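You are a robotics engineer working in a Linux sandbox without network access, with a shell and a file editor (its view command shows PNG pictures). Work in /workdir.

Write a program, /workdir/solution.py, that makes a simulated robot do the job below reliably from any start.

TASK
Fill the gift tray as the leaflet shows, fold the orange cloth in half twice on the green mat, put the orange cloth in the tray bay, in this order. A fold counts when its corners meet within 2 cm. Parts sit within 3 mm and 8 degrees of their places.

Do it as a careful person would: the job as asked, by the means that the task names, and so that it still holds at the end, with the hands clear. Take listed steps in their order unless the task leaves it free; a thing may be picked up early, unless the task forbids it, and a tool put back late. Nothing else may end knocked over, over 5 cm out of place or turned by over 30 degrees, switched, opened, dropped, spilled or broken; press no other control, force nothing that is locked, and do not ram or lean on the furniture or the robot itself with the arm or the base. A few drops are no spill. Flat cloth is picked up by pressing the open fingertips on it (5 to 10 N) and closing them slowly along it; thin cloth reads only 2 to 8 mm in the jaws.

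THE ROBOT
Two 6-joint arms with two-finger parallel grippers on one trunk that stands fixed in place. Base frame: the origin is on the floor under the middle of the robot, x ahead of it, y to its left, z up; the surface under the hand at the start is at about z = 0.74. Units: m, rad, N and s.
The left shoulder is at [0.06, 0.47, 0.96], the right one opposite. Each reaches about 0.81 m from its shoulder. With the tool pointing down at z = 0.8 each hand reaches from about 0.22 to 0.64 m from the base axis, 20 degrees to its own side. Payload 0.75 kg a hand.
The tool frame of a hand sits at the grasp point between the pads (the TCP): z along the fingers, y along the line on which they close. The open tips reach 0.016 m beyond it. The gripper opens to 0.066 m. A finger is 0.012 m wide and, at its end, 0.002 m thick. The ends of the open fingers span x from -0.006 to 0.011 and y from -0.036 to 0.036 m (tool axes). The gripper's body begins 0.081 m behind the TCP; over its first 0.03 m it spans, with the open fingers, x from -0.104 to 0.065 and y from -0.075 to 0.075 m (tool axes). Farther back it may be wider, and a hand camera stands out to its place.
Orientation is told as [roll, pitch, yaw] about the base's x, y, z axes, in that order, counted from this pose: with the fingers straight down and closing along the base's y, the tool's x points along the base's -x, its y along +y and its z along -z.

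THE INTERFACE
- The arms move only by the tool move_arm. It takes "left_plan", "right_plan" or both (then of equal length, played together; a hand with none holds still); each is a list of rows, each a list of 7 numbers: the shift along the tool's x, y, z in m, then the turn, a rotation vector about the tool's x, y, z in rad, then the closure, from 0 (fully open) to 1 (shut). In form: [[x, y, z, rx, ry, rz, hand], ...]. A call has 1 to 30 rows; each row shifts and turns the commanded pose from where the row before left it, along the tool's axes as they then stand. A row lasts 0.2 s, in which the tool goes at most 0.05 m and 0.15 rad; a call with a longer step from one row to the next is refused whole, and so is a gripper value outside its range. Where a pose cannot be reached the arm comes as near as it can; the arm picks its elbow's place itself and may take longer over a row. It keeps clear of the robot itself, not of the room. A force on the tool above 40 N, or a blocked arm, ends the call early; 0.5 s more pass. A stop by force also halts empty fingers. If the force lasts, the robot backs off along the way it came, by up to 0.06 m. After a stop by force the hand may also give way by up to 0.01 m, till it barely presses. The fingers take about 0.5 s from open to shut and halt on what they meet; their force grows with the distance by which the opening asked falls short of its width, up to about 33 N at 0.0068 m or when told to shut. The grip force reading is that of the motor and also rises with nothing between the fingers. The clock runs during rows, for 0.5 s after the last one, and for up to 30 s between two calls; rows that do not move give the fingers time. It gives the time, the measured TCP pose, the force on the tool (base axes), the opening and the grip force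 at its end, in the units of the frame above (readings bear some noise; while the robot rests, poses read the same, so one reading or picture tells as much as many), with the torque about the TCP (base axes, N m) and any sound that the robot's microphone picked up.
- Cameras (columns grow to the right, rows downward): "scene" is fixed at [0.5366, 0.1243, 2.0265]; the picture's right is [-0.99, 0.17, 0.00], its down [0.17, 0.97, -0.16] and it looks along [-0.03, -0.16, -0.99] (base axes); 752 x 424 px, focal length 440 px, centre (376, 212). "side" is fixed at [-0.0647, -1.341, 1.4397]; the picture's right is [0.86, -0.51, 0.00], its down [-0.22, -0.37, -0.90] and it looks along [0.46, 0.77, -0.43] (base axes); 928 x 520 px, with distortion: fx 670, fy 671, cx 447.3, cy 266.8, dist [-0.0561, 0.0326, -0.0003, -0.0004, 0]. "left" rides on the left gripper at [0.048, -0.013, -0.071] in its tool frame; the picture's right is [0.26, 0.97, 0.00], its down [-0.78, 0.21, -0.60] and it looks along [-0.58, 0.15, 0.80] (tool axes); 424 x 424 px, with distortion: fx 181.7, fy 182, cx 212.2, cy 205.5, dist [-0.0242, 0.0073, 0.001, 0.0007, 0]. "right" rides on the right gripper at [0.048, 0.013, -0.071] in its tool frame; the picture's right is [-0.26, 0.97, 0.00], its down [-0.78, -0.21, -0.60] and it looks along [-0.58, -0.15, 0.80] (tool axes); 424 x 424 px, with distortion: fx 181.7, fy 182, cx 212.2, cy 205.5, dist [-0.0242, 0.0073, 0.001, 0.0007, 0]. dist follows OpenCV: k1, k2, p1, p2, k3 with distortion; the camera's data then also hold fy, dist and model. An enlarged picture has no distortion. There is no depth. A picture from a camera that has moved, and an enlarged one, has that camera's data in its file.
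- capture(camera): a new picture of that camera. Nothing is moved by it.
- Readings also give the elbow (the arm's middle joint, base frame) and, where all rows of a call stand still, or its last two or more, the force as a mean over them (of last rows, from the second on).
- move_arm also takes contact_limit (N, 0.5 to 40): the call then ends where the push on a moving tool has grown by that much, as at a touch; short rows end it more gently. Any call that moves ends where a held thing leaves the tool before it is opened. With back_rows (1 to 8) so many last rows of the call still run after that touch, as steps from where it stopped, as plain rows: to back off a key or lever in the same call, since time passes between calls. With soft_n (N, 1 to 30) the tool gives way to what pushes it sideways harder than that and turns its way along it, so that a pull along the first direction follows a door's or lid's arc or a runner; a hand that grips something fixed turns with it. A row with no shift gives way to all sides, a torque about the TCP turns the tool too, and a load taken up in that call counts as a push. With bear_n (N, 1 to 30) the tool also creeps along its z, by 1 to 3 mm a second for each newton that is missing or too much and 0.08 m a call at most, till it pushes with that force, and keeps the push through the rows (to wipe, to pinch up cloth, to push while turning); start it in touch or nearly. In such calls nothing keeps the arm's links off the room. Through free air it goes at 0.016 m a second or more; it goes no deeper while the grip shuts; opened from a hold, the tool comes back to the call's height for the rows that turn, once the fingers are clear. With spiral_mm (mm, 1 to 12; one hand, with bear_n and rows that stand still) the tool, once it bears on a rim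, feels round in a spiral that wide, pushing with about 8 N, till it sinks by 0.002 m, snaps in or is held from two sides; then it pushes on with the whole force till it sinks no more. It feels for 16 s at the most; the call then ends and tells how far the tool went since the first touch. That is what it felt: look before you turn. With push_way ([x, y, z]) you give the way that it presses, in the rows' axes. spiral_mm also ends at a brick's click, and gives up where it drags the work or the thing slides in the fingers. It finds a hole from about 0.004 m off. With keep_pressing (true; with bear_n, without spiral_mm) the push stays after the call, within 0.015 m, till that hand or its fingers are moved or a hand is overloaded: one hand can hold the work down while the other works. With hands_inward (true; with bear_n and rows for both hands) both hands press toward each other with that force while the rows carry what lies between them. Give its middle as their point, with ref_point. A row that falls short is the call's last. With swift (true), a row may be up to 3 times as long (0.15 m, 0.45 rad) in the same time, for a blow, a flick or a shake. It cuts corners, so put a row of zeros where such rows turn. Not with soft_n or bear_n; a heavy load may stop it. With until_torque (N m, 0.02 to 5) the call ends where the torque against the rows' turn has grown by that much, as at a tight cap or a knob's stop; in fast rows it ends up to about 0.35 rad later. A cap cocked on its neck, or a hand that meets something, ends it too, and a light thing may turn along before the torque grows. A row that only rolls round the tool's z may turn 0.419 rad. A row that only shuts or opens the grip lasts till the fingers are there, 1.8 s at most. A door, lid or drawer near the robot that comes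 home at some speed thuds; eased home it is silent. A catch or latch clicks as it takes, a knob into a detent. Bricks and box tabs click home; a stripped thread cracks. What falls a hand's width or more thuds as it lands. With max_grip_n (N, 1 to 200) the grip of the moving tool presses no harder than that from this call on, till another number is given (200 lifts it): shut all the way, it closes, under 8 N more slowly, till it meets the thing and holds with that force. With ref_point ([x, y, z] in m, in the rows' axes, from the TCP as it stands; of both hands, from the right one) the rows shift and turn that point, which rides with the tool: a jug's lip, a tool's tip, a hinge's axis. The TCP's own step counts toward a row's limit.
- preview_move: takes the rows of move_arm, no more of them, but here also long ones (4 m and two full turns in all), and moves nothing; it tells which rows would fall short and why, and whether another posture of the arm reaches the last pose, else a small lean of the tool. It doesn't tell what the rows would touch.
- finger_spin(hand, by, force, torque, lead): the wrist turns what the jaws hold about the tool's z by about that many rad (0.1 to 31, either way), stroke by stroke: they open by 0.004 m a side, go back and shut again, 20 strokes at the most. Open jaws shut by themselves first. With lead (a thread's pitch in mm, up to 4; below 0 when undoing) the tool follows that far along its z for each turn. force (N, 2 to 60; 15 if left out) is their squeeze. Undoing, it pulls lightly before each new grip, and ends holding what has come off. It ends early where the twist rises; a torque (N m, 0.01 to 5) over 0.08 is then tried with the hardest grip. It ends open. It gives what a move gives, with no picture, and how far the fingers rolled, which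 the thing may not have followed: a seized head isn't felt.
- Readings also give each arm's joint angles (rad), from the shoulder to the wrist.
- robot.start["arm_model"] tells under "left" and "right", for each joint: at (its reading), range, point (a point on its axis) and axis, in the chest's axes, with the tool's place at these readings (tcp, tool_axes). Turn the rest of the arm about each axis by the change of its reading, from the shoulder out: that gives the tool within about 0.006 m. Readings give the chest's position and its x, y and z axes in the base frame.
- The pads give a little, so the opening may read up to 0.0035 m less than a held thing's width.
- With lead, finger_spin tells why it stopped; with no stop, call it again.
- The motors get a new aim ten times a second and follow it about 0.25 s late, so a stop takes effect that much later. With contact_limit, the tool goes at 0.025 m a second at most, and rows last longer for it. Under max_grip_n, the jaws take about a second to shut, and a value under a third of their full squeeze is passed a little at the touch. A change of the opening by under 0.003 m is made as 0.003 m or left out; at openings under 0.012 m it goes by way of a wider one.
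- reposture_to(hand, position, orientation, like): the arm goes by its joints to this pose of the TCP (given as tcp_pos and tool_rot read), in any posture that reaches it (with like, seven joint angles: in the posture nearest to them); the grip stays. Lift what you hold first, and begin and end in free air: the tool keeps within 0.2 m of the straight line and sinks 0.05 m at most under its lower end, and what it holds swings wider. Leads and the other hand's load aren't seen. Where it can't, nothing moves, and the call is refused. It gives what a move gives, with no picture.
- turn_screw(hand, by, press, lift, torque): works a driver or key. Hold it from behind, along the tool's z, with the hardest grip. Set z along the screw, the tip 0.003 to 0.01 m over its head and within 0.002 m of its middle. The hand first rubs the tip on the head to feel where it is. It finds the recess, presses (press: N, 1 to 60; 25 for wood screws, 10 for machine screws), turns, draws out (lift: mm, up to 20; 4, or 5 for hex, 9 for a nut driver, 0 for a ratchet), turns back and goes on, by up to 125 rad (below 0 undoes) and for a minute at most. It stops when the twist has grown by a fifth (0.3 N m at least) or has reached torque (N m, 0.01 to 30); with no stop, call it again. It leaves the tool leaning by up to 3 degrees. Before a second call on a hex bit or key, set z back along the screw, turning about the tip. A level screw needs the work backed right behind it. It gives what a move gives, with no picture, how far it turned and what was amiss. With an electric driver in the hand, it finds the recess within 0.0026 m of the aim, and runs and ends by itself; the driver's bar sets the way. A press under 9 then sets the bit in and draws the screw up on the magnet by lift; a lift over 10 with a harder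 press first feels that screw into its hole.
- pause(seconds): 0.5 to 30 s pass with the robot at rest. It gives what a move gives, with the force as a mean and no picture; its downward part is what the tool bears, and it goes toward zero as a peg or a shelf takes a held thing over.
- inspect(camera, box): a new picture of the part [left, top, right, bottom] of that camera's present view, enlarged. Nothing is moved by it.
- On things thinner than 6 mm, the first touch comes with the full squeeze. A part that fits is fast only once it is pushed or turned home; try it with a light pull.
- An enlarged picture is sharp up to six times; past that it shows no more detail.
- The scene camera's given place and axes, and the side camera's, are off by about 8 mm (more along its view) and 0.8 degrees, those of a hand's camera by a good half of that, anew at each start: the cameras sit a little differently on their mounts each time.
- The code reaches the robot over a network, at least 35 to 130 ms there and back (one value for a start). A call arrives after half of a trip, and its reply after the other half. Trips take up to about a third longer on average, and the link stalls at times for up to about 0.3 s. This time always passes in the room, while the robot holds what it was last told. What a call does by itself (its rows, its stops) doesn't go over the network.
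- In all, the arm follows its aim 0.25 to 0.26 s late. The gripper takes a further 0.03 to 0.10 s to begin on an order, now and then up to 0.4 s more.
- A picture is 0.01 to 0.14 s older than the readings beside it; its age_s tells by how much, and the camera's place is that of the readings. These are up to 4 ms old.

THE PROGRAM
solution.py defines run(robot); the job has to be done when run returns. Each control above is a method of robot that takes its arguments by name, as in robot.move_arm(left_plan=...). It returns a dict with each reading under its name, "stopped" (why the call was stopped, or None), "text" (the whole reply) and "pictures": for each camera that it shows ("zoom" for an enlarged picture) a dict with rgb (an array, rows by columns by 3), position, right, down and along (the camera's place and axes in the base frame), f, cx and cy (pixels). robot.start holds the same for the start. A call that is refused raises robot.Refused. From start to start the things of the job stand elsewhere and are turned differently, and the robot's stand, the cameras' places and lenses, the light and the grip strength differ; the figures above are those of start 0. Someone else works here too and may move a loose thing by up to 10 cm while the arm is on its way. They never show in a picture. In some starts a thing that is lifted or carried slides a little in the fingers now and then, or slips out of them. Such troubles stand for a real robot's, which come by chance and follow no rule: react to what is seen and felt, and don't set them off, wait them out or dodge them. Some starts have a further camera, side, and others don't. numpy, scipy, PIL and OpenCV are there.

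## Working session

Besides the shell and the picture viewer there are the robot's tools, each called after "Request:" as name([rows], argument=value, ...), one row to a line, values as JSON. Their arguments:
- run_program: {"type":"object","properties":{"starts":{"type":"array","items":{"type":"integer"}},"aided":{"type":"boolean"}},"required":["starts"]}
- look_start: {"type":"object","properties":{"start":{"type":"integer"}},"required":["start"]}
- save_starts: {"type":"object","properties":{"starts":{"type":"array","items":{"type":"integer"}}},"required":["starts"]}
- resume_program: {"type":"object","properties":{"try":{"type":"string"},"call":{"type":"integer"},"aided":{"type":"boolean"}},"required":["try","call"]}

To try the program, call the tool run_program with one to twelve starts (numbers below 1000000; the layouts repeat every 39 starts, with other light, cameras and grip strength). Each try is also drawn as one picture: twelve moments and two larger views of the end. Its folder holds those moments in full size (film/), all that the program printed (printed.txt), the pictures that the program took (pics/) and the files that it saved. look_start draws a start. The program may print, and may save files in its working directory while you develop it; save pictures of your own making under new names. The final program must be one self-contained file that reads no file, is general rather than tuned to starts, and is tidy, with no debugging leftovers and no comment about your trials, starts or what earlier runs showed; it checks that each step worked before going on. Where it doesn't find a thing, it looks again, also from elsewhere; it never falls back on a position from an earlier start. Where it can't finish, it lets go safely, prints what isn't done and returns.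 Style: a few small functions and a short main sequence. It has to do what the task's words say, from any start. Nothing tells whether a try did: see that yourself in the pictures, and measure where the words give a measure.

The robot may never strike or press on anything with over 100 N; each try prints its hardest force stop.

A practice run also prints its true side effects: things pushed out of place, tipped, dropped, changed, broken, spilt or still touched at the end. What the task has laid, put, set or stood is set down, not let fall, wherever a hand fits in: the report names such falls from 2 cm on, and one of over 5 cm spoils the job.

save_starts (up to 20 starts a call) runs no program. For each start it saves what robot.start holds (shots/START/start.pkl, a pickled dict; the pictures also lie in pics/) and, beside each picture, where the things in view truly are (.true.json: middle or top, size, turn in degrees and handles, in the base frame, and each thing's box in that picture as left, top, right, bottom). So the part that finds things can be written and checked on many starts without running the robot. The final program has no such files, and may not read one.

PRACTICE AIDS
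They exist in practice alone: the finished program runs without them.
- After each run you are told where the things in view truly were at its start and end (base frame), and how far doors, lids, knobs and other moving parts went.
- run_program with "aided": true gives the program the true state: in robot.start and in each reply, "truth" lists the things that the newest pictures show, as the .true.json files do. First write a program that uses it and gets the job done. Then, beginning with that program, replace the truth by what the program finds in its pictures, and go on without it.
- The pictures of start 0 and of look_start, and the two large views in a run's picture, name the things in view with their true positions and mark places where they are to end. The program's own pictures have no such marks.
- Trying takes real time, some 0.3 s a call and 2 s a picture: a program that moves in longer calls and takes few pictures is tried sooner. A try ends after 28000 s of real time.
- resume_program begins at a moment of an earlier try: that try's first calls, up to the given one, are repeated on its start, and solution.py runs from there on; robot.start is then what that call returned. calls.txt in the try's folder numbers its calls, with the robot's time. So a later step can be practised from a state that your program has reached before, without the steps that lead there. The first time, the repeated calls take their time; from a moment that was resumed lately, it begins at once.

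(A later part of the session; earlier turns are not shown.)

View /workdir/tmp/a.png

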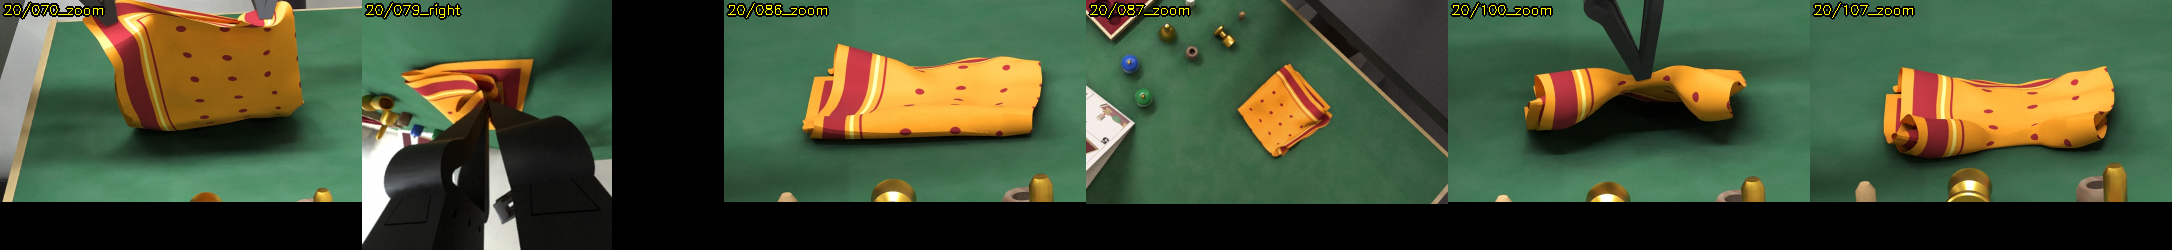

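```bash
cd /workdir; ls; wc -l src/*.py x*.py; cat src/a_geom.py
```

```text
__pycache__
an1.py
an2.py
an3.py
base.py
dev.py
fit1.py
fit2.py
last.py
mk.sh
mk2.sh
pics
rs.sh
runs
sh.py
shots
solution.py
sp.py
src
stack.py
start0
tmp
tools_sheet.py
x1.py
x10r.py
x11r.py
x12r.py
x13r.py
x14r.py
x15r.py
x16r.py
x17r.py
x18.py
x18r.py
x19r.py
x2.py
x20.py
x20r.py
x21.py
x21r.py
x22.py
x23.py
x24.py
x25.py
x26.py
x27.py
x28.py
x29.py
x2r.py
x3r.py
x4r.py
x5r.py
x6r.py
x7r.py
x8.py
x8r.py
x9r.py
xbase.py
xr.py
  397 src/a_geom.py
  175 src/b_arm.py
   29 x1.py
   28 x10r.py
   19 x11r.py
   30 x12r.py
   17 x13r.py
   17 x14r.py
   17 x15r.py
   23 x16r.py
   22 x17r.py
   74 x18.py
   10 x18r.py
    9 x19r.py
   46 x2.py
   47 x20.py
    4 x20r.py
   69 x21.py
    3 x21r.py
   47 x22.py
   54 x23.py
   27 x24.py
   37 x25.py
   18 x26.py
   30 x27.py
   75 x28.py
   40 x29.py
    4 x2r.py
   27 x3r.py
   15 x4r.py
    4 x5r.py
   38 x6r.py
   12 x7r.py
   52 x8.py
    7 x8r.py
   26 x9r.py
   62 xbase.py
    3 xr.py
 1614 total
import cv2
import numpy as np
from scipy.ndimage import gaussian_filter, map_coordinates
from scipy.spatial.transform import Rotation

TABLE = 0.74
UP = np.array([0.0, 0.0, 1.0])
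MM = 0.001
DEG = np.pi / 180

# Half length, half width, wall, rim height and floor height of the tray.
TRAY_X, TRAY_Y, WALL, RIM, FLOOR = 0.153, 0.122, 0.006, 0.024, 0.005
BAY_X, BLOCK_X, WELL_X, WELL_FLOOR = -0.031, 0.085, 0.116, 0.012
# The leaflet's row of wells from left to right: (y on the tray, radius).
WELLS = {"stand": (0.094, 0.0147), "blue jar": (0.053, 0.0197), "bell": (0.0023, 0.0227),
         "green jar": (-0.046, 0.0197), "candlestick": (-0.092, 0.0177)}

# Profiles of the turned parts as (radius, height) in mm.
JAR = [(16.2, 0), (18, 1.8), (18, 32), (16.5, 37.5), (12, 42), (2.6, 44.5), (4.3, 47), (1.7, 51)]
PROFILES = {
    "stand": [(11.2, 0), (13, 2), (13, 30), (11.3, 34)],
    "blue jar": JAR,
    "green jar": JAR,
    "bell": [(20, 0), (21, 1), (21, 2.5), (19, 6.5), (17.3, 14), (14.5, 29), (12, 34), (5.6, 38.5),
             (6.7, 50), (6.7, 74), (4, 79)],
    "candlestick": [(15, 0), (16, 1), (16, 3.5), (5.6, 9), (5.6, 22), (13, 27), (13, 43), (14, 45), (14, 46)],
    "candle": [(9, 0), (10, 1), (10, 45.5), (1.5, 51)],
    "stick": [(5, 0), (6, 1), (6, 30), (3, 36)],
}


# ---------------------------------------------------------------- poses

def pose(position=(0, 0, 0), rotvec=(0, 0, 0)):
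    T = np.eye(4)
    T[:3, :3] = cv2.Rodrigues(np.array(rotvec, float))[0]
    T[:3, 3] = position
    return T


def nudge(v):
    """The pose of a six-vector: a shift and a rotation vector."""
    return pose(v[:3], v[3:])


def six(T):
    return np.r_[T[:3, 3], Rotation.from_matrix(T[:3, :3]).as_rotvec()]


def inv(T):
    out = np.eye(4)
    out[:3, :3] = T[:3, :3].T
    out[:3, 3] = -T[:3, 3] @ T[:3, :3]
    return out


def carry(T, points):
    return np.asarray(points) @ T[:3, :3].T + T[:3, 3]


def unit(v):
    return v / np.maximum(np.linalg.norm(v, axis=-1, keepdims=True), 1e-12)


def tool_pose(position, yaw=0.0, tilt=0.0, roll=0.0):
    """Fingers down, the camera's side facing away from yaw, the tips leaning toward yaw by tilt."""
    T = np.eye(4)
    T[:3, :3] = Rotation.from_euler("xyz", [roll, -tilt, yaw]).as_matrix() @ np.diag([-1.0, 1, -1])
    T[:3, 3] = position
    return T


def circle(radius, z, n=48):
    a = np.linspace(0, 2 * np.pi, n + 1)
    return np.c_[radius * np.cos(a), radius * np.sin(a), np.full(n + 1, z)]


# ---------------------------------------------------------------- pictures

class View:
    """One picture with its lens; stated is the camera's pose as the robot tells it."""

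    def __init__(self, picture):
        self.rgb = np.asarray(picture["rgb"])
        self.size = np.array(self.rgb.shape[1::-1])
        self.focal = np.array([picture["f"], picture.get("fy", picture["f"])])
        self.centre = np.array([picture["cx"], picture["cy"]])
        self.dist = np.array(picture.get("dist", np.zeros(5)), float)
        self.stated = pose(picture["position"])
        axes = np.column_stack([picture[k] for k in ("right", "down", "along")])
        self.stated[:3, :3] = Rotation.from_matrix(axes).as_matrix()
        self.smooth = cv2.GaussianBlur(self.rgb.astype(np.float32), (0, 0), 0.7)

    def project(self, points):
        """Pixels of points in the camera's frame."""
        xy = np.clip(points[..., :2] / np.maximum(points[..., 2:], 1e-3), -3, 3)
        x, y = xy[..., 0], xy[..., 1]
        k1, k2, p1, p2, k3 = self.dist
        r = x * x + y * y
        bent = xy * (1 + r * (k1 + r * (k2 + r * k3)))[..., None]
        bent += np.stack([2 * p1 * x * y + p2 * (r + 2 * x * x), p1 * (r + 2 * y * y) + 2 * p2 * x * y], -1)
        return self.centre + self.focal * bent

    def shows(self, pixels, margin=2):
        return ((pixels > margin) & (pixels < self.size - margin)).all(-1)

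    def colours(self, pixels):
        at = [pixels[..., 1] - 0.5, pixels[..., 0] - 0.5]
        return np.stack([map_coordinates(self.smooth[..., c], at, order=1, mode="nearest") for c in range(3)], -1)

    def edge_profiles(self, pixels, normals, contrast, offsets):
        """Along each normal: how surely the wanted kind of edge is there (0 to 1), and how steep it is."""
        line = pixels[:, None] + offsets[None, :, None] * normals[:, None]
        inner, outer = self.colours(line - normals[:, None]), self.colours(line + normals[:, None])
        change = np.log(inner + 12) - np.log(outer + 12)
        light = change.mean(-1)
        any_hue = np.sqrt(((change - light[..., None]) ** 2).sum(-1) * 2 + 0.05 * light ** 2)
        strength = np.where(contrast.any(1)[:, None], (change * contrast[:, None]).sum(-1), any_hue)
        sure = np.clip((strength - 0.05) / 0.17, 0, 1) * self.shows(line)
        return sure, np.linalg.norm(inner - outer, axis=-1)


# ---------------------------------------------------------------- models of what is seen

# How the log colour falls across an edge, from its left to its right as seen from outside the body.
ANY, WARM, PALE, DARK, HOLLOW = (0, 0, 0), (1, -1, 0), (-1, 1, 0), (-0.3, -0.3, -0.3), (-1.6, 0, 0)


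def chain(points, contrast):
    """Rows (start, end, contrast) for the edges along a line of points."""
    points = np.asarray(points, float)
    return np.c_[points[:-1], points[1:], np.tile(contrast, (len(points) - 1, 1))]


def ray_points(eye, points, axis, levels):
    """Where the rays from eye through the points cross the levels, and how far along that is."""
    way = points - eye
    t = (levels[None] - eye[axis]) / np.where(abs(way[:, axis]) < 1e-9, 1e-9, way[:, axis])[:, None]
    return eye + t[..., None] * way[:, None], t


class Part:
    """A turned part. It stands on a level or rides in a hand; its numbers are kept under its name."""

    def __init__(self, name):
        self.name, self.keys = name, [name]
        self.radii, self.heights = np.array(PROFILES[name], float).T * MM
        self.radius, self.height = self.radii.max(), self.heights[-1]
        self.levels = np.unique(np.r_[self.heights, np.arange(0, self.height, 0.002)])
        self.hand = None

    def pose(self, state):
        own = nudge(np.r_[state[self.name], 0])
        return own if self.hand is None else self.hand.true(state) @ self.seat @ own

    def edges(self, eye):
        rows = [chain(circle(r, z), ANY) for r, z in zip(self.radii, self.heights)]
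        heading, away = np.arctan2(eye[1], eye[0]), max(np.hypot(*eye[:2]), 1e-6)
        for i, slope in enumerate(np.diff(self.radii) / np.diff(self.heights)):
            grazing = (self.radii[i] + slope * (eye[2] - self.heights[i])) / away
            for a in (heading + np.arccos(grazing) * np.array([-1, 1]) if abs(grazing) < 1 else []):
                r, z = self.radii[i:i + 2], self.heights[i:i + 2]
                rows.append(chain(np.c_[r * np.cos(a), r * np.sin(a), z], ANY))
        rows = np.vstack(rows)
        return rows[~self.hides(eye, (rows[:, :3] + rows[:, 3:6]) / 2, -0.15 * MM, np.inf)]

    def hides(self, eye, points, margin=0.001, reach=1.0):
        at, t = ray_points(eye, points, 2, self.levels)
        inside = np.hypot(at[..., 0], at[..., 1]) < np.interp(self.levels, self.heights, self.radii) + margin
        return (inside & (t > 0) & (t < reach)).any(1)


class Tray:
    keys = ["tray"]

    def pose(self, state):
        x, y, yaw = state["tray"]
        return pose((x, y, TABLE), UP * yaw)

    def edges(self, eye):
        rows = [chain(circle(r, RIM) + (WELL_X, y, 0), HOLLOW) for y, r in WELLS.values()]
        for out in np.array([(1.0, 0, 0), (0, 1, 0), (-1, 0, 0), (0, -1, 0)]):
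            along = np.cross(UP, out)
            half, length = abs(out) @ (TRAY_X, TRAY_Y, 0), abs(along) @ (TRAY_X, TRAY_Y, 0)
            line = np.linspace(-1, 1, 31)[:, None] * along * (length - 0.012)
            outer, inner = line + out * half, line[::-1] + out * (half - WALL)
            outer[:, 2] = RIM if eye @ out < half else 0
            inner[:, 2] = np.where((eye @ out > half - WALL) | (inner[:, 0] > BLOCK_X), RIM, FLOOR)
            rows += [chain(outer, WARM), chain(inner, PALE)]
        rows = np.vstack(rows)
        low = (rows[:, 2] == FLOOR) | (rows[:, 5] == FLOOR)
        crossing = ray_points(eye, rows[:, :3], 2, np.array([RIM]))[0][:, 0]
        in_bay = (abs(crossing[:, :2] - (BAY_X, 0)) < TRAY_Y - WALL).all(1)
        return rows[~low | (in_bay & (rows[:, 2] == rows[:, 5]))]

    def hides(self, eye, points):
        at = ray_points(eye, points, 2, np.array([RIM]))[0][:, 0]
        return (points[:, 2] < RIM + MM) & (abs(at[:, :2]) < (TRAY_X + MM, TRAY_Y + MM)).all(1)


class Oblong:
    """A flat rectangle on the table, with the numbers x, y, yaw and its two half sides."""
    CORNERS = np.array([(-1.0, 1, 0), (-1, -1, 0), (1, -1, 0), (1, 1, 0)])

    def __init__(self, name, contrast, height):
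        self.keys, self.height = [name], height
        self.rows = np.vstack([chain(np.linspace(a, b, 40), contrast)
                               for a, b in zip(self.CORNERS, np.roll(self.CORNERS, -1, 0))])

    def pose(self, state):
        x, y, yaw, a, b = state[self.keys[0]]
        return pose((x, y, TABLE + self.height), UP * yaw) @ np.diag([a, b, 1, 1])

    def edges(self, eye):
        return self.rows


def in_fingers(points, opening, margin):
    """Which points of the tool's frame lie within margin of a finger."""
    x, y, z = points[..., 0], abs(points[..., 1]) - opening / 2, points[..., 2]
    levels = [-0.081, -0.045, -0.028, -0.015, 0.0175]
    return ((z < 0.0175 + margin) & (z > -0.081)
            & (x > np.interp(z, levels, [-0.026, -0.023, -0.017, -0.0125, -0.0015]) - margin)
            & (x < np.interp(z, levels, [0.026, 0.025, 0.019, 0.015, 0.0085]) + margin)
            & (y > np.interp(z, levels, [0.002, 0.005, 0.004, 0.003, 0.0]) - margin)
            & (y < np.interp(z, levels, [0.042, 0.042, 0.031, 0.015, 0.002]) + margin))


class Fingers:
    """The two fingers as the hand's own camera sees them."""
    keys = []
    OUTLINE = np.array([(15.1, 14.6, -15), (8.4, 0.65, 17.7), (-1.4, 0.1, 16.4), (-21.2, 5.5, -40)]) * MM

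    def __init__(self, hand):
        self.hand = hand

    def pose(self, state):
        return self.hand.true(state)

    def edges(self, eye):
        line = self.OUTLINE + (0, self.hand.opening / 2, 0)
        return np.vstack([chain(line, DARK), chain(line[::-1] * (1, -1, 1), DARK)])

    def hides(self, eye, points):
        at, t = ray_points(eye, points, 2, np.arange(-0.064, 0.0185, 0.0015))
        lean = in_fingers(at, self.hand.opening, 0.0012) & (t > 0) & (t < 1)
        return lean.any(1) | (points[:, 2] < eye[2] + 0.01)


# ---------------------------------------------------------------- fitting models to pictures

class Belief(dict):
    """Named groups of numbers with their joint covariance, updated picture by picture."""

    def __init__(self):
        super().__init__()
        self.slots, self.cov = {}, np.zeros((0, 0))

    def reset(self, name, mean, sigma):
        if name not in self.slots:
            self.slots[name] = len(self.cov) + np.arange(len(sigma))
            self.cov = np.pad(self.cov, (0, len(sigma)))
        slot = self.slots[name]
        self[name] = np.zeros(len(slot)) + mean
        self.cov[slot] = self.cov[:, slot] = 0
        self.cov[slot, slot] = np.square(sigma)

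    def loosen(self, name, sigma):
        self.cov[self.slots[name], self.slots[name]] += np.square(sigma)

    def fade(self, name, kept, sigma):
        """Lets numbers drift back toward zero, with sigma as their spread when all is forgotten."""
        slot = self.slots[name]
        self[name] = self[name] * kept
        self.cov[slot] *= kept
        self.cov[:, slot] *= kept
        self.loosen(name, sigma * np.sqrt(1 - kept ** 2))

    def sigma(self, name):
        return np.sqrt(np.diag(self.cov)[self.slots[name]])

    def modes(self, names):
        """Columns by which all numbers move for independent unit errors in the named ones."""
        rows = np.concatenate([self.slots[n] for n in dict.fromkeys(names)])
        root = np.linalg.cholesky(self.cov[np.ix_(rows, rows)] + 1e-14 * np.eye(len(rows)))
        return np.linalg.solve(root, self.cov[rows]).T

    def shifted(self, change):
        return {name: self[name] + change[slot] for name, slot in self.slots.items()}


class Outline:
    """Points along the visible edges of some bodies, and how their pixels move with the modes."""

    def __init__(self, view, camera, bodies, covers, belief, modes, e):
        def placed(e):
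            state = belief.shifted(modes @ e)
            to_camera = inv(camera.pose(state))
            return [to_camera @ b.pose(state) for b in bodies]

        state = belief.shifted(modes @ e)
        here = placed(e)
        others = np.array([placed(e + 1e-3 * step) for step in np.eye(len(e))])
        blocks = [(b, inv(b.pose(state)) @ camera.pose(state)) for b in covers]
        columns = []
        for i, (body, T) in enumerate(zip(bodies, here)):
            points, tangents, contrast = self.sample(view, body.edges(inv(T)[:3, 3]), T)
            seen = view.shows(view.project(carry(T, points)), 4)
            for cover, to_cover in blocks:
                if cover is not body:
                    seen[seen] = ~cover.hides(to_cover[:3, 3], carry(to_cover @ T, points[seen]))
            points, tangents, contrast = points[seen], tangents[seen], contrast[seen]
            pixels = view.project(carry(T, points))
            along = unit(view.project(carry(T, points + 1e-5 * tangents)) - pixels)
            moved = view.project(np.einsum("kij,nj->nki", others[:, i, :3], np.c_[points, np.ones(len(points))]))
            columns.append((pixels, along[:, ::-1] * (-1, 1), contrast, (moved - pixels[:, None]) / 1e-3,
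                            np.full(len(points), i)))
        self.pixels, self.normals, self.contrast, motion, self.owner = map(np.concatenate, zip(*columns))
        self.slopes = np.einsum("nki,ni->nk", motion, self.normals)
        self.counts = np.bincount(self.owner, minlength=len(bodies))

    @staticmethod
    def sample(view, rows, T):
        ends = carry(T, rows[:, :6].reshape(-1, 2, 3))
        pixels = view.project(ends)
        useful = (ends[..., 2] > 0.01).all(1) & view.shows(pixels, -view.size.min() / 2).any(1)
        rows, lengths = rows[useful], np.linalg.norm(pixels[useful, 1] - pixels[useful, 0], axis=1)
        total = np.r_[0, np.cumsum(lengths)]
        at = np.interp(np.arange(1, total[-1], max(2.5, total[-1] / 400)), total, np.arange(len(total)))
        rows, way = rows[at.astype(int)], rows[at.astype(int), 3:6] - rows[at.astype(int), :3]
        return rows[:, :3] + (at % 1)[:, None] * way, unit(way), rows[:, 6:]


def coarse_match(view, outline, e, spread, rng):
    """The best of many random tries round e, drawn ever closer. Gives it and the spread left."""
    reach = int(np.clip(3.5 * np.sqrt((outline.slopes ** 2).sum(1).max()) * spread, 5, 70))
    sure, _ = view.edge_profiles(outline.pixels, outline.normals, outline.contrast, np.arange(-reach, reach + 1.0))
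    weights = 1 / np.sqrt(outline.counts[outline.owner] + 30)
    sure = np.pad(sure * weights[:, None], ((0, 0), (1, 1)))
    best, root = np.zeros(len(e)), np.eye(len(e)) * spread
    for _ in range(6):
        tries = best + rng.standard_normal((1200, len(e))) @ root
        blur = max(0.3 * np.sqrt(((outline.slopes @ root.T) ** 2).sum(1).mean()), 0.7)
        soft = gaussian_filter(sure, (0, blur), mode="constant") * np.sqrt(1 + (blur / 1.2) ** 2)
        columns = np.clip(np.rint(tries @ outline.slopes.T).astype(int) + reach + 1, 0, 2 * reach + 2)
        score = 3 * np.minimum(soft, weights[:, None])[np.arange(len(sure)), columns].sum(1)
        elite = tries[np.argsort(score - 0.5 * ((e + tries) ** 2).sum(1))[-60:]]
        best = elite.mean(0)
        root = np.linalg.cholesky(np.cov(elite.T) + 0.15 * root.T @ root).T
    return e + best


def fine_match(view, outline, e, reach):
    """One robust step toward the nearest edges. Gives e, its information, and which points lie on edges."""
    offsets = np.arange(-reach - 0.5, reach + 0.6, 0.5)
    sure, steep = view.edge_profiles(outline.pixels, outline.normals, outline.contrast, offsets)
    peak = np.zeros(steep.shape, bool)
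    peak[:, 1:-1] = (steep[:, 1:-1] >= steep[:, :-2]) & (steep[:, 1:-1] > steep[:, 2:])
    merit = peak * sure * steep ** 0.5 * np.exp(-0.5 * (offsets / reach) ** 2)
    rows, k = np.arange(len(merit)), merit.argmax(1).clip(1, len(offsets) - 2)
    a, b, c = steep[rows, k - 1], steep[rows, k], steep[rows, k + 1]
    found = offsets[k] + 0.25 * np.clip((a - c) / np.minimum(a - 2 * b + c, -1e-6), -1, 1)
    trust = (merit[rows, k] > 0) * sure[rows, k] / (0.6 ** 2 * (1 + outline.counts[outline.owner] / 25))
    step = np.zeros(len(e))
    for scale in np.geomspace(reach, max(0.6, reach / 4), 5):
        weighted = outline.slopes.T * trust / (1 + ((found - outline.slopes @ step) / scale) ** 2)
        information = np.eye(len(e)) + weighted @ outline.slopes
        step = np.linalg.solve(information, weighted @ found - e)
    return e + step, information, (trust > 0) & (sure[rows, k] > 0.3) & (abs(found - outline.slopes @ step) < 1.5)


class Fit:
    """Matches bodies to a view. support tells the share of each outline that lies on edges; keep() adopts it."""

    def __init__(self, belief, view, camera, bodies, covers=()):
        self.belief, self.modes = belief, belief.modes(camera.keys + [k for b in bodies for k in b.keys])
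        self.e, self.information = np.zeros(self.modes.shape[1]), np.eye(self.modes.shape[1])
        self.support, self.counts = dict.fromkeys(bodies, 0.0), dict.fromkeys(bodies, 0)
        rng = np.random.default_rng(0)
        for spread, reach in ((1.2, 0), (0.4, 0), (0, 5), (0, 3), (0, 2)):
            self.outline = outline = Outline(view, camera, bodies, covers, belief, self.modes, self.e)
            if len(outline.pixels) < 8:
                return
            if reach:
                self.e, self.information, self.on_edge = fine_match(view, outline, self.e, reach)
            elif np.sqrt((outline.slopes ** 2).sum(1).mean()) * spread > 1.5:
                self.e = coarse_match(view, outline, self.e, spread, rng)
        hits = np.bincount(outline.owner, self.on_edge, len(bodies))
        self.support = dict(zip(bodies, hits / np.maximum(outline.counts, 1)))
        self.counts = dict(zip(bodies, outline.counts))

    def state(self):
        return self.belief.shifted(self.modes @ self.e)

    def keep(self):
        self.belief.update(self.state())
        self.belief.cov -= self.modes @ (np.eye(len(self.e)) - np.linalg.inv(self.information)) @ self.modes.T
```

```bash
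cd /workdir; cat src/b_arm.py; cat xbase.py; cat rs.sh mk2.sh
```

```text
# ---------------------------------------------------------------- arms

JOINTS = [0, 1, 3, 4, 5, 6]
# Half the way by which each joint's command can move before friction lets the joint follow.
PLAY = np.array([0.15, 0.62, 0.42, 0.28, 0.3, 0.22]) * DEG
SAG = np.array([0.0007] * 3 + [0.2 * DEG] * 3)
JAWS, TIPS, REACH = 0.066, 0.017, 0.597


def between(start, goal, step=0.03, turn=0.1, count=1):
    """Poses along the straight way from start to goal."""
    change = six(inv(start) @ goal)
    count = int(max(count, np.ceil(np.linalg.norm(change[:3]) / step), np.ceil(np.linalg.norm(change[3:]) / turn)))
    return [start @ nudge(change * (i + 1) / count) for i in range(count)]


def shifted(T, by):
    return pose(by) @ T


class Arm:
    """One arm with its hand and camera. Goals are true poses; the belief holds how the readings err."""

    def __init__(self, robot, belief, side):
        self.robot, self.belief, self.side = robot, belief, side
        model, chest = robot.start["arm_model"][side], np.array(robot.start["chest position"])
        self.rest, self.limits = np.array(model["at"])[JOINTS], np.array(model["range"])[JOINTS]
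        self.pivots, self.axes = np.array(model["point"])[JOINTS] + chest, unit(np.array(model["axis"])[JOINTS])
        self.home = pose(model["tcp"] + chest, Rotation.from_matrix(np.transpose(model["tool_axes"])).as_rotvec())
        self.shoulder = self.pivots[1]
        self.keys = [f"{side} {what}" for what in ("joints", "tool", "sag", "mount")]
        belief.reset(self.keys[0], 0, np.array([1, 1, 1, 2.5, 2.5, 2.5]) * DEG)
        belief.reset(self.keys[1], 0, [0.002] * 3 + [0.4 * DEG] * 3)
        belief.reset(self.keys[2], 0, SAG)
        belief.reset(self.keys[3], 0, [0.005] * 3 + [0.4 * DEG] * 3)
        self.q, self.slack, self.closure = self.rest, np.zeros(6), 0.0
        self.read(robot.start)
        self.aim = self.q
        self.mount = inv(self.forward(self.q)[0]) @ View(robot.start["pictures"][side]).stated

    def forward(self, q):
        """The tool's pose and Jacobian at these joint angles."""
        T, pivots, axes = np.eye(4), [], []
        for pivot, axis, angle in zip(self.pivots, self.axes, q - self.rest):
            pivots.append(carry(T, pivot))
            axes.append(T[:3, :3] @ axis)
            turn = pose(rotvec=axis * angle)
            turn[:3, 3] = pivot - turn[:3, :3] @ pivot
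            T = T @ turn
        T = T @ self.home
        return T, np.hstack([np.cross(axes, T[:3, 3] - pivots), axes]).T

    def solve(self, goal, q):
        for _ in range(25):
            T, J = self.forward(q)
            miss = np.r_[goal[:3, 3] - T[:3, 3], cv2.Rodrigues(goal[:3, :3] @ T[:3, :3].T)[0].ravel()]
            if abs(miss).max() < 1e-5:
                break
            step = np.linalg.solve(J.T @ J + 1e-6 * np.eye(6), J.T @ miss)
            q = np.clip(q + step / max(1, abs(step).max() / 0.4), *self.limits.T)
        return q

    def wrist(self, T):
        return carry(T @ inv(self.home), self.pivots[4])

    def stretch(self, T):
        """How far the wrist is from the shoulder with the tool at T."""
        return np.linalg.norm(self.wrist(T) - self.shoulder)

    def true(self, state=None):
        joints, tool, sag, _ = ((state or self.belief)[k] for k in self.keys)
        return self.forward(self.q + joints)[0] @ nudge(tool + sag)

    def pose(self, state):
        """Where the hand's camera truly is."""
        return self.true(state) @ self.mount @ nudge(state[self.keys[3]])

    def read(self, reply):
        roll, pitch, yaw = reply[f"{self.side}_tool_rot"]
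        self.arrive(tool_pose(reply[f"{self.side}_tcp_pos"], yaw, -pitch, roll),
                    np.array(reply[f"{self.side}_joint angles"])[JOINTS])
        self.opening = reply[f"{self.side}_grip_width"]
        self.force = np.array(reply[f"{self.side}_contact_force"])

    def arrive(self, reading, near):
        before, self.q = self.q, self.solve(reading, near)
        self.belief.fade(self.keys[2], np.exp(-np.linalg.norm(self.q - before) / 0.7), SAG)
        return self.q - before

    def look(self, box=None):
        if box is None:
            view = View(self.robot.capture(camera=self.side)["pictures"][self.side])
        else:
            view = View(self.robot.inspect(camera=self.side, box=[int(v) for v in box])["pictures"]["zoom"])
        self.arrive(view.stated @ inv(self.mount), self.q)
        return view

    def rows(self, path, closures):
        """Rows that lead the true tool along the path, each joint's command ahead by its play."""
        joints, tool, sag, _ = (self.belief[k] for k in self.keys)
        q, aim, rows = self.q, self.forward(self.aim)[0], []
        bias = self.aim - self.q - self.slack
        for goal, closure in zip(path, np.broadcast_to(closures, len(path))):
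            goal = goal @ inv(nudge(tool + sag))
            goal = shifted(goal, -max(self.stretch(goal) - REACH, 0) * unit(self.wrist(goal) - self.shoulder))
            before, q = q, self.solve(goal, q + joints) - joints
            self.slack = np.clip(self.slack + 6 * (q - before), -PLAY, PLAY)
            self.aim = q + bias + self.slack
            row = six(inv(aim) @ self.forward(self.aim)[0])
            row /= max(1, np.linalg.norm(row[:3]) / 0.049, np.linalg.norm(row[3:]) / 0.148)
            aim = aim @ nudge(row)
            rows.append([*map(float, row), float(closure)])
        self.aim, self.closure = self.solve(aim, self.aim), rows[-1][6]
        return rows

    def still(self, closures):
        """Rows that only work the jaws."""
        self.closure = float(closures[-1])
        return [[0.0] * 6 + [float(c)] for c in closures]

    def play(self, rows, **options):
        return play({self: rows}, **options)

    def go(self, goal, closure=None, step=0.03, **options):
        path = between(self.true(), goal, step)
        return self.play(self.rows(path, self.closure if closure is None else closure), **options)

    def settle(self, goal, within=0.0005, tries=5):
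        """Small steps till the tool rests at the goal."""
        for _ in range(tries):
            miss = six(inv(goal) @ self.true())
            if np.linalg.norm(miss[:3]) < within and np.linalg.norm(miss[3:]) < 0.4 * DEG:
                break
            self.go(goal)


def play(plans, **options):
    """Plays the rows of one or both arms. Gives why they were stopped, if they were."""
    arms = list(plans)
    for first in range(0, len(plans[arms[0]]), 30):
        reply = arms[0].robot.move_arm(**{f"{a.side}_plan": plans[a][first:first + 30] for a in arms}, **options)
        for arm in arms:
            arm.read(reply)
            arm.reply = reply
            if reply["stopped"] or "bear_n" in options:
                arm.aim, arm.slack = arm.q, np.zeros(6)
        if reply["stopped"]:
            break
    return reply["stopped"]


class Overhead:
    """The fixed camera above the table."""
    keys = ["scene"]

    def __init__(self, robot, belief):
        self.robot, self.first = robot, View(robot.start["pictures"]["scene"])
        belief.reset("scene", 0, [0.008, 0.008, 0.016] + [0.8 * DEG] * 3)

    def pose(self, state):
        return self.first.stated @ nudge(state["scene"])

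    def look(self, box=None):
        if box is None:
            return View(self.robot.capture(camera="scene")["pictures"]["scene"])
        return View(self.robot.inspect(camera="scene", box=[int(v) for v in box])["pictures"]["zoom"])


def box_round(view, camera, points, margin=4):
    """The part of the camera's view that holds these points."""
    pixels = view.project(carry(inv(camera), points))
    low = np.clip(pixels.min(0) - margin, 0, view.size - 24)
    return np.r_[low, np.clip(pixels.max(0) + margin, low + 24, view.size)]

LAYOUTS=[[0.4, 0.147], [0.484, 0.206], [0.407, 0.073], [0.448, 0.125], [0.451, 0.258], [0.451, 0.092], [0.452, 0.245], [0.491, 0.099], [0.426, 0.134], [0.429, 0.229], [0.398, 0.139], [0.433, 0.137], [0.423, 0.176], [0.431, 0.154], [0.413, 0.159], [0.448, 0.077], [0.434, 0.256], [0.441, 0.24], [0.438, 0.14], [0.402, 0.143], [0.436, 0.045], [0.483, 0.07], [0.458, 0.154], [0.424, 0.258], [0.406, 0.128], [0.396, 0.109], [0.529, 0.063], [0.486, 0.018], [0.423, 0.163], [0.423, 0.166], [0.439, 0.009], [0.408, 0.159], [0.452, 0.218], [0.42, 0.234], [0.406, 0.141], [0.467, 0.124], [0.47, 0.129], [0.453, 0.147], [0.429, 0.117]]

import time,pickle
np.set_printoptions(suppress=True,linewidth=200)
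NAMES={'incense stand':'stand','blue powder jar':'blue jar','brass bell':'bell','green powder jar':'green jar','brass candlestick':'candlestick','white candle':'candle','stubby incense stick':'stick'}
def draw(view,fit,scale=1):
    im=cv2.resize(view.rgb[:,:,::-1],None,fx=scale,fy=scale,interpolation=cv2.INTER_CUBIC)
    ok=getattr(fit,'on_edge',np.zeros(len(fit.outline.pixels),bool))
    for u,o in zip(fit.outline.pixels,ok): cv2.circle(im,tuple(((u*scale-.5)*16).astype(int)),12,(255,255,0) if o else (255,0,255),-1,cv2.LINE_AA,4)
    return im
class Counted:
    def __init__(s,robot,start=None,n=0): s._r=robot;s.start=start or robot.start;s.n=n;s.Refused=robot.Refused
    def __getattr__(s,k):
        f=getattr(s._r,k)
        def g(**kw):
            s.n+=1;return f(**kw)
        return g
def slim(st):
    out={k:v for k,v in st.items() if k!='pictures'}
    out['pictures']={c:{**p,'rgb':p['rgb'].shape} for c,p in st['pictures'].items()}
    return out
def resumed(robot):
    import base64,zlib
    d=pickle.loads(zlib.decompress(base64.b64decode(CP)));st=d['start']
    for p in st['pictures'].values(): p['rgb']=np.zeros(p['rgb'],np.uint8)
    x=X(Counted(robot,st,d['n']),False)
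    x.b.update(d['b']);x.b.slots,x.b.cov=d['slots'],d['cov'];x.v=d['v']
    for a in(x.l,x.r): a.__dict__.update(d[a.side])
    return x
class X:
    def cp(s,tag=''):
        d=dict(start=slim(s.robot.start),n=s.robot.n,b=dict(s.b),slots=s.b.slots,cov=s.b.cov,v=s.v)
        for a in(s.l,s.r): d[a.side]={k:getattr(a,k) for k in('q','aim','slack','closure','opening')}
        pickle.dump(d,open('cp_%d.pkl'%s.robot.n,'wb'));print('checkpoint',tag,s.robot.n)
    def __init__(s,robot,fresh=True):
        if fresh: robot=Counted(robot)
        s.v={};s.robot=robot;s.b=Belief();s.l,s.r=Arm(robot,s.b,'left'),Arm(robot,s.b,'right');s.top=Overhead(robot,s.b)
        s.T=T={t['name']:t for t in robot.start['truth']};s.n=0
        c=T['orange cloth'];s.C=C=np.array(c['own_corners']);s.id=int(np.argmin(np.linalg.norm(np.array(LAYOUTS)-c['centre'][:2],axis=1)))
        u=(C[2]+C[3]-C[0]-C[1])/2;v=(C[0]+C[3]-C[1]-C[2])/2
        s.b.reset('cloth',[*C.mean(0)[:2],np.arctan2(u[1],u[0]),np.linalg.norm(u)/2,np.linalg.norm(v)/2],[.0005,.0005,.002,.001,.001])
        s.b.reset('mat',[*T['green mat']['top'][:2],0,.34,.54],[.0005,.0005,.001,.001,.001])
        s.b.reset('tray',[*T['red-lined gift tray']['centre'][:2],0],[.0004,.0004,.001])
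        s.cloth,s.mat,s.tray=Oblong('cloth',WARM,.001),Oblong('mat',PALE,0),Tray()
        for a in(s.l,s.r)*fresh:
            f=Fingers(a);F=Fit(s.b,View(robot.start['pictures'][a.side]),a,[f]);F.keep()
    def calib(s,a,bodies=None,quiet=False):
        v=a.look();f=Fingers(a);before=a.true()
        F=Fit(s.b,v,a,bodies or [s.cloth,s.mat,s.tray],[f,s.tray]);F.keep();d=six(inv(before)@a.true())
        quiet or print(' calib',a.side,' '.join('%.1f(%d)'%(F.support[x],F.counts[x]) for x in F.support),'moved',(d[:3]*1e3).round(1),(d[3:]/DEG).round(2),'J',(s.b[a.keys[0]]/DEG).round(1))
        s.n+=1;cv2.imwrite('fit%02d.png'%s.n,draw(v,F))
    def truth(s,tag='',side=True):
        r=s.robot.capture(camera='scene');c=[t for t in r['truth'] if t['name']=='orange cloth'][0];s.C=np.array(c['own_corners'])
        tag and print(tag,' '.join('%d,%d,%d'%tuple(p) for p in ((s.C-[0,0,.74])*1000).round()),'top %d'%((c['top_z']-.74)*1000),'open',c['lies_open'])
        return s.C
    def zoom(s,cam,P,r):
        v=View(s.robot.start['pictures'][cam]);P=np.array(P)
        s.robot.inspect(camera=cam,box=[int(x) for x in box_round(v,v.stated,P+r*np.array([(1,1,0),(1,-1,0),(-1,1,0),(-1,-1,0),(0,0,.7)]))])
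    def show(s,a,tag,goal=None):
        T=a.true();e='' if goal is None else 'miss %s %s'%(((T[:3,3]-goal[:3,3])*1e3).round(1),(six(inv(goal)@T)[3:]/DEG).round(1))
        print(tag,a.side[0],'t=%.0f'%a.reply['time_s'],e or T[:3,3].round(3),'Fz',a.force[2],'w',a.opening,a.reply[a.side+'_gripper_force'],(a.reply['stopped'] or '')[:70])
#!/bin/bash
# usage: ./rs.sh runs/NNN_startS/cp_N.pkl 'python statements'
printf 'def run(robot):\n    x=resumed(robot);l,r=x.l,x.r\n    %s\n' "$2" > xr.py
CP=$1 ./mk.sh x2.py x8.py x18.py x20.py x21.py x22.py x23.py x24.py x25.py x26.py x27.py x28.py x29.py xr.py
./mk.sh x2.py x8.py x18.py x20.py x21.py x22.py x23.py x24.py x25.py x26.py x27.py x28.py x29.py xr.py
```

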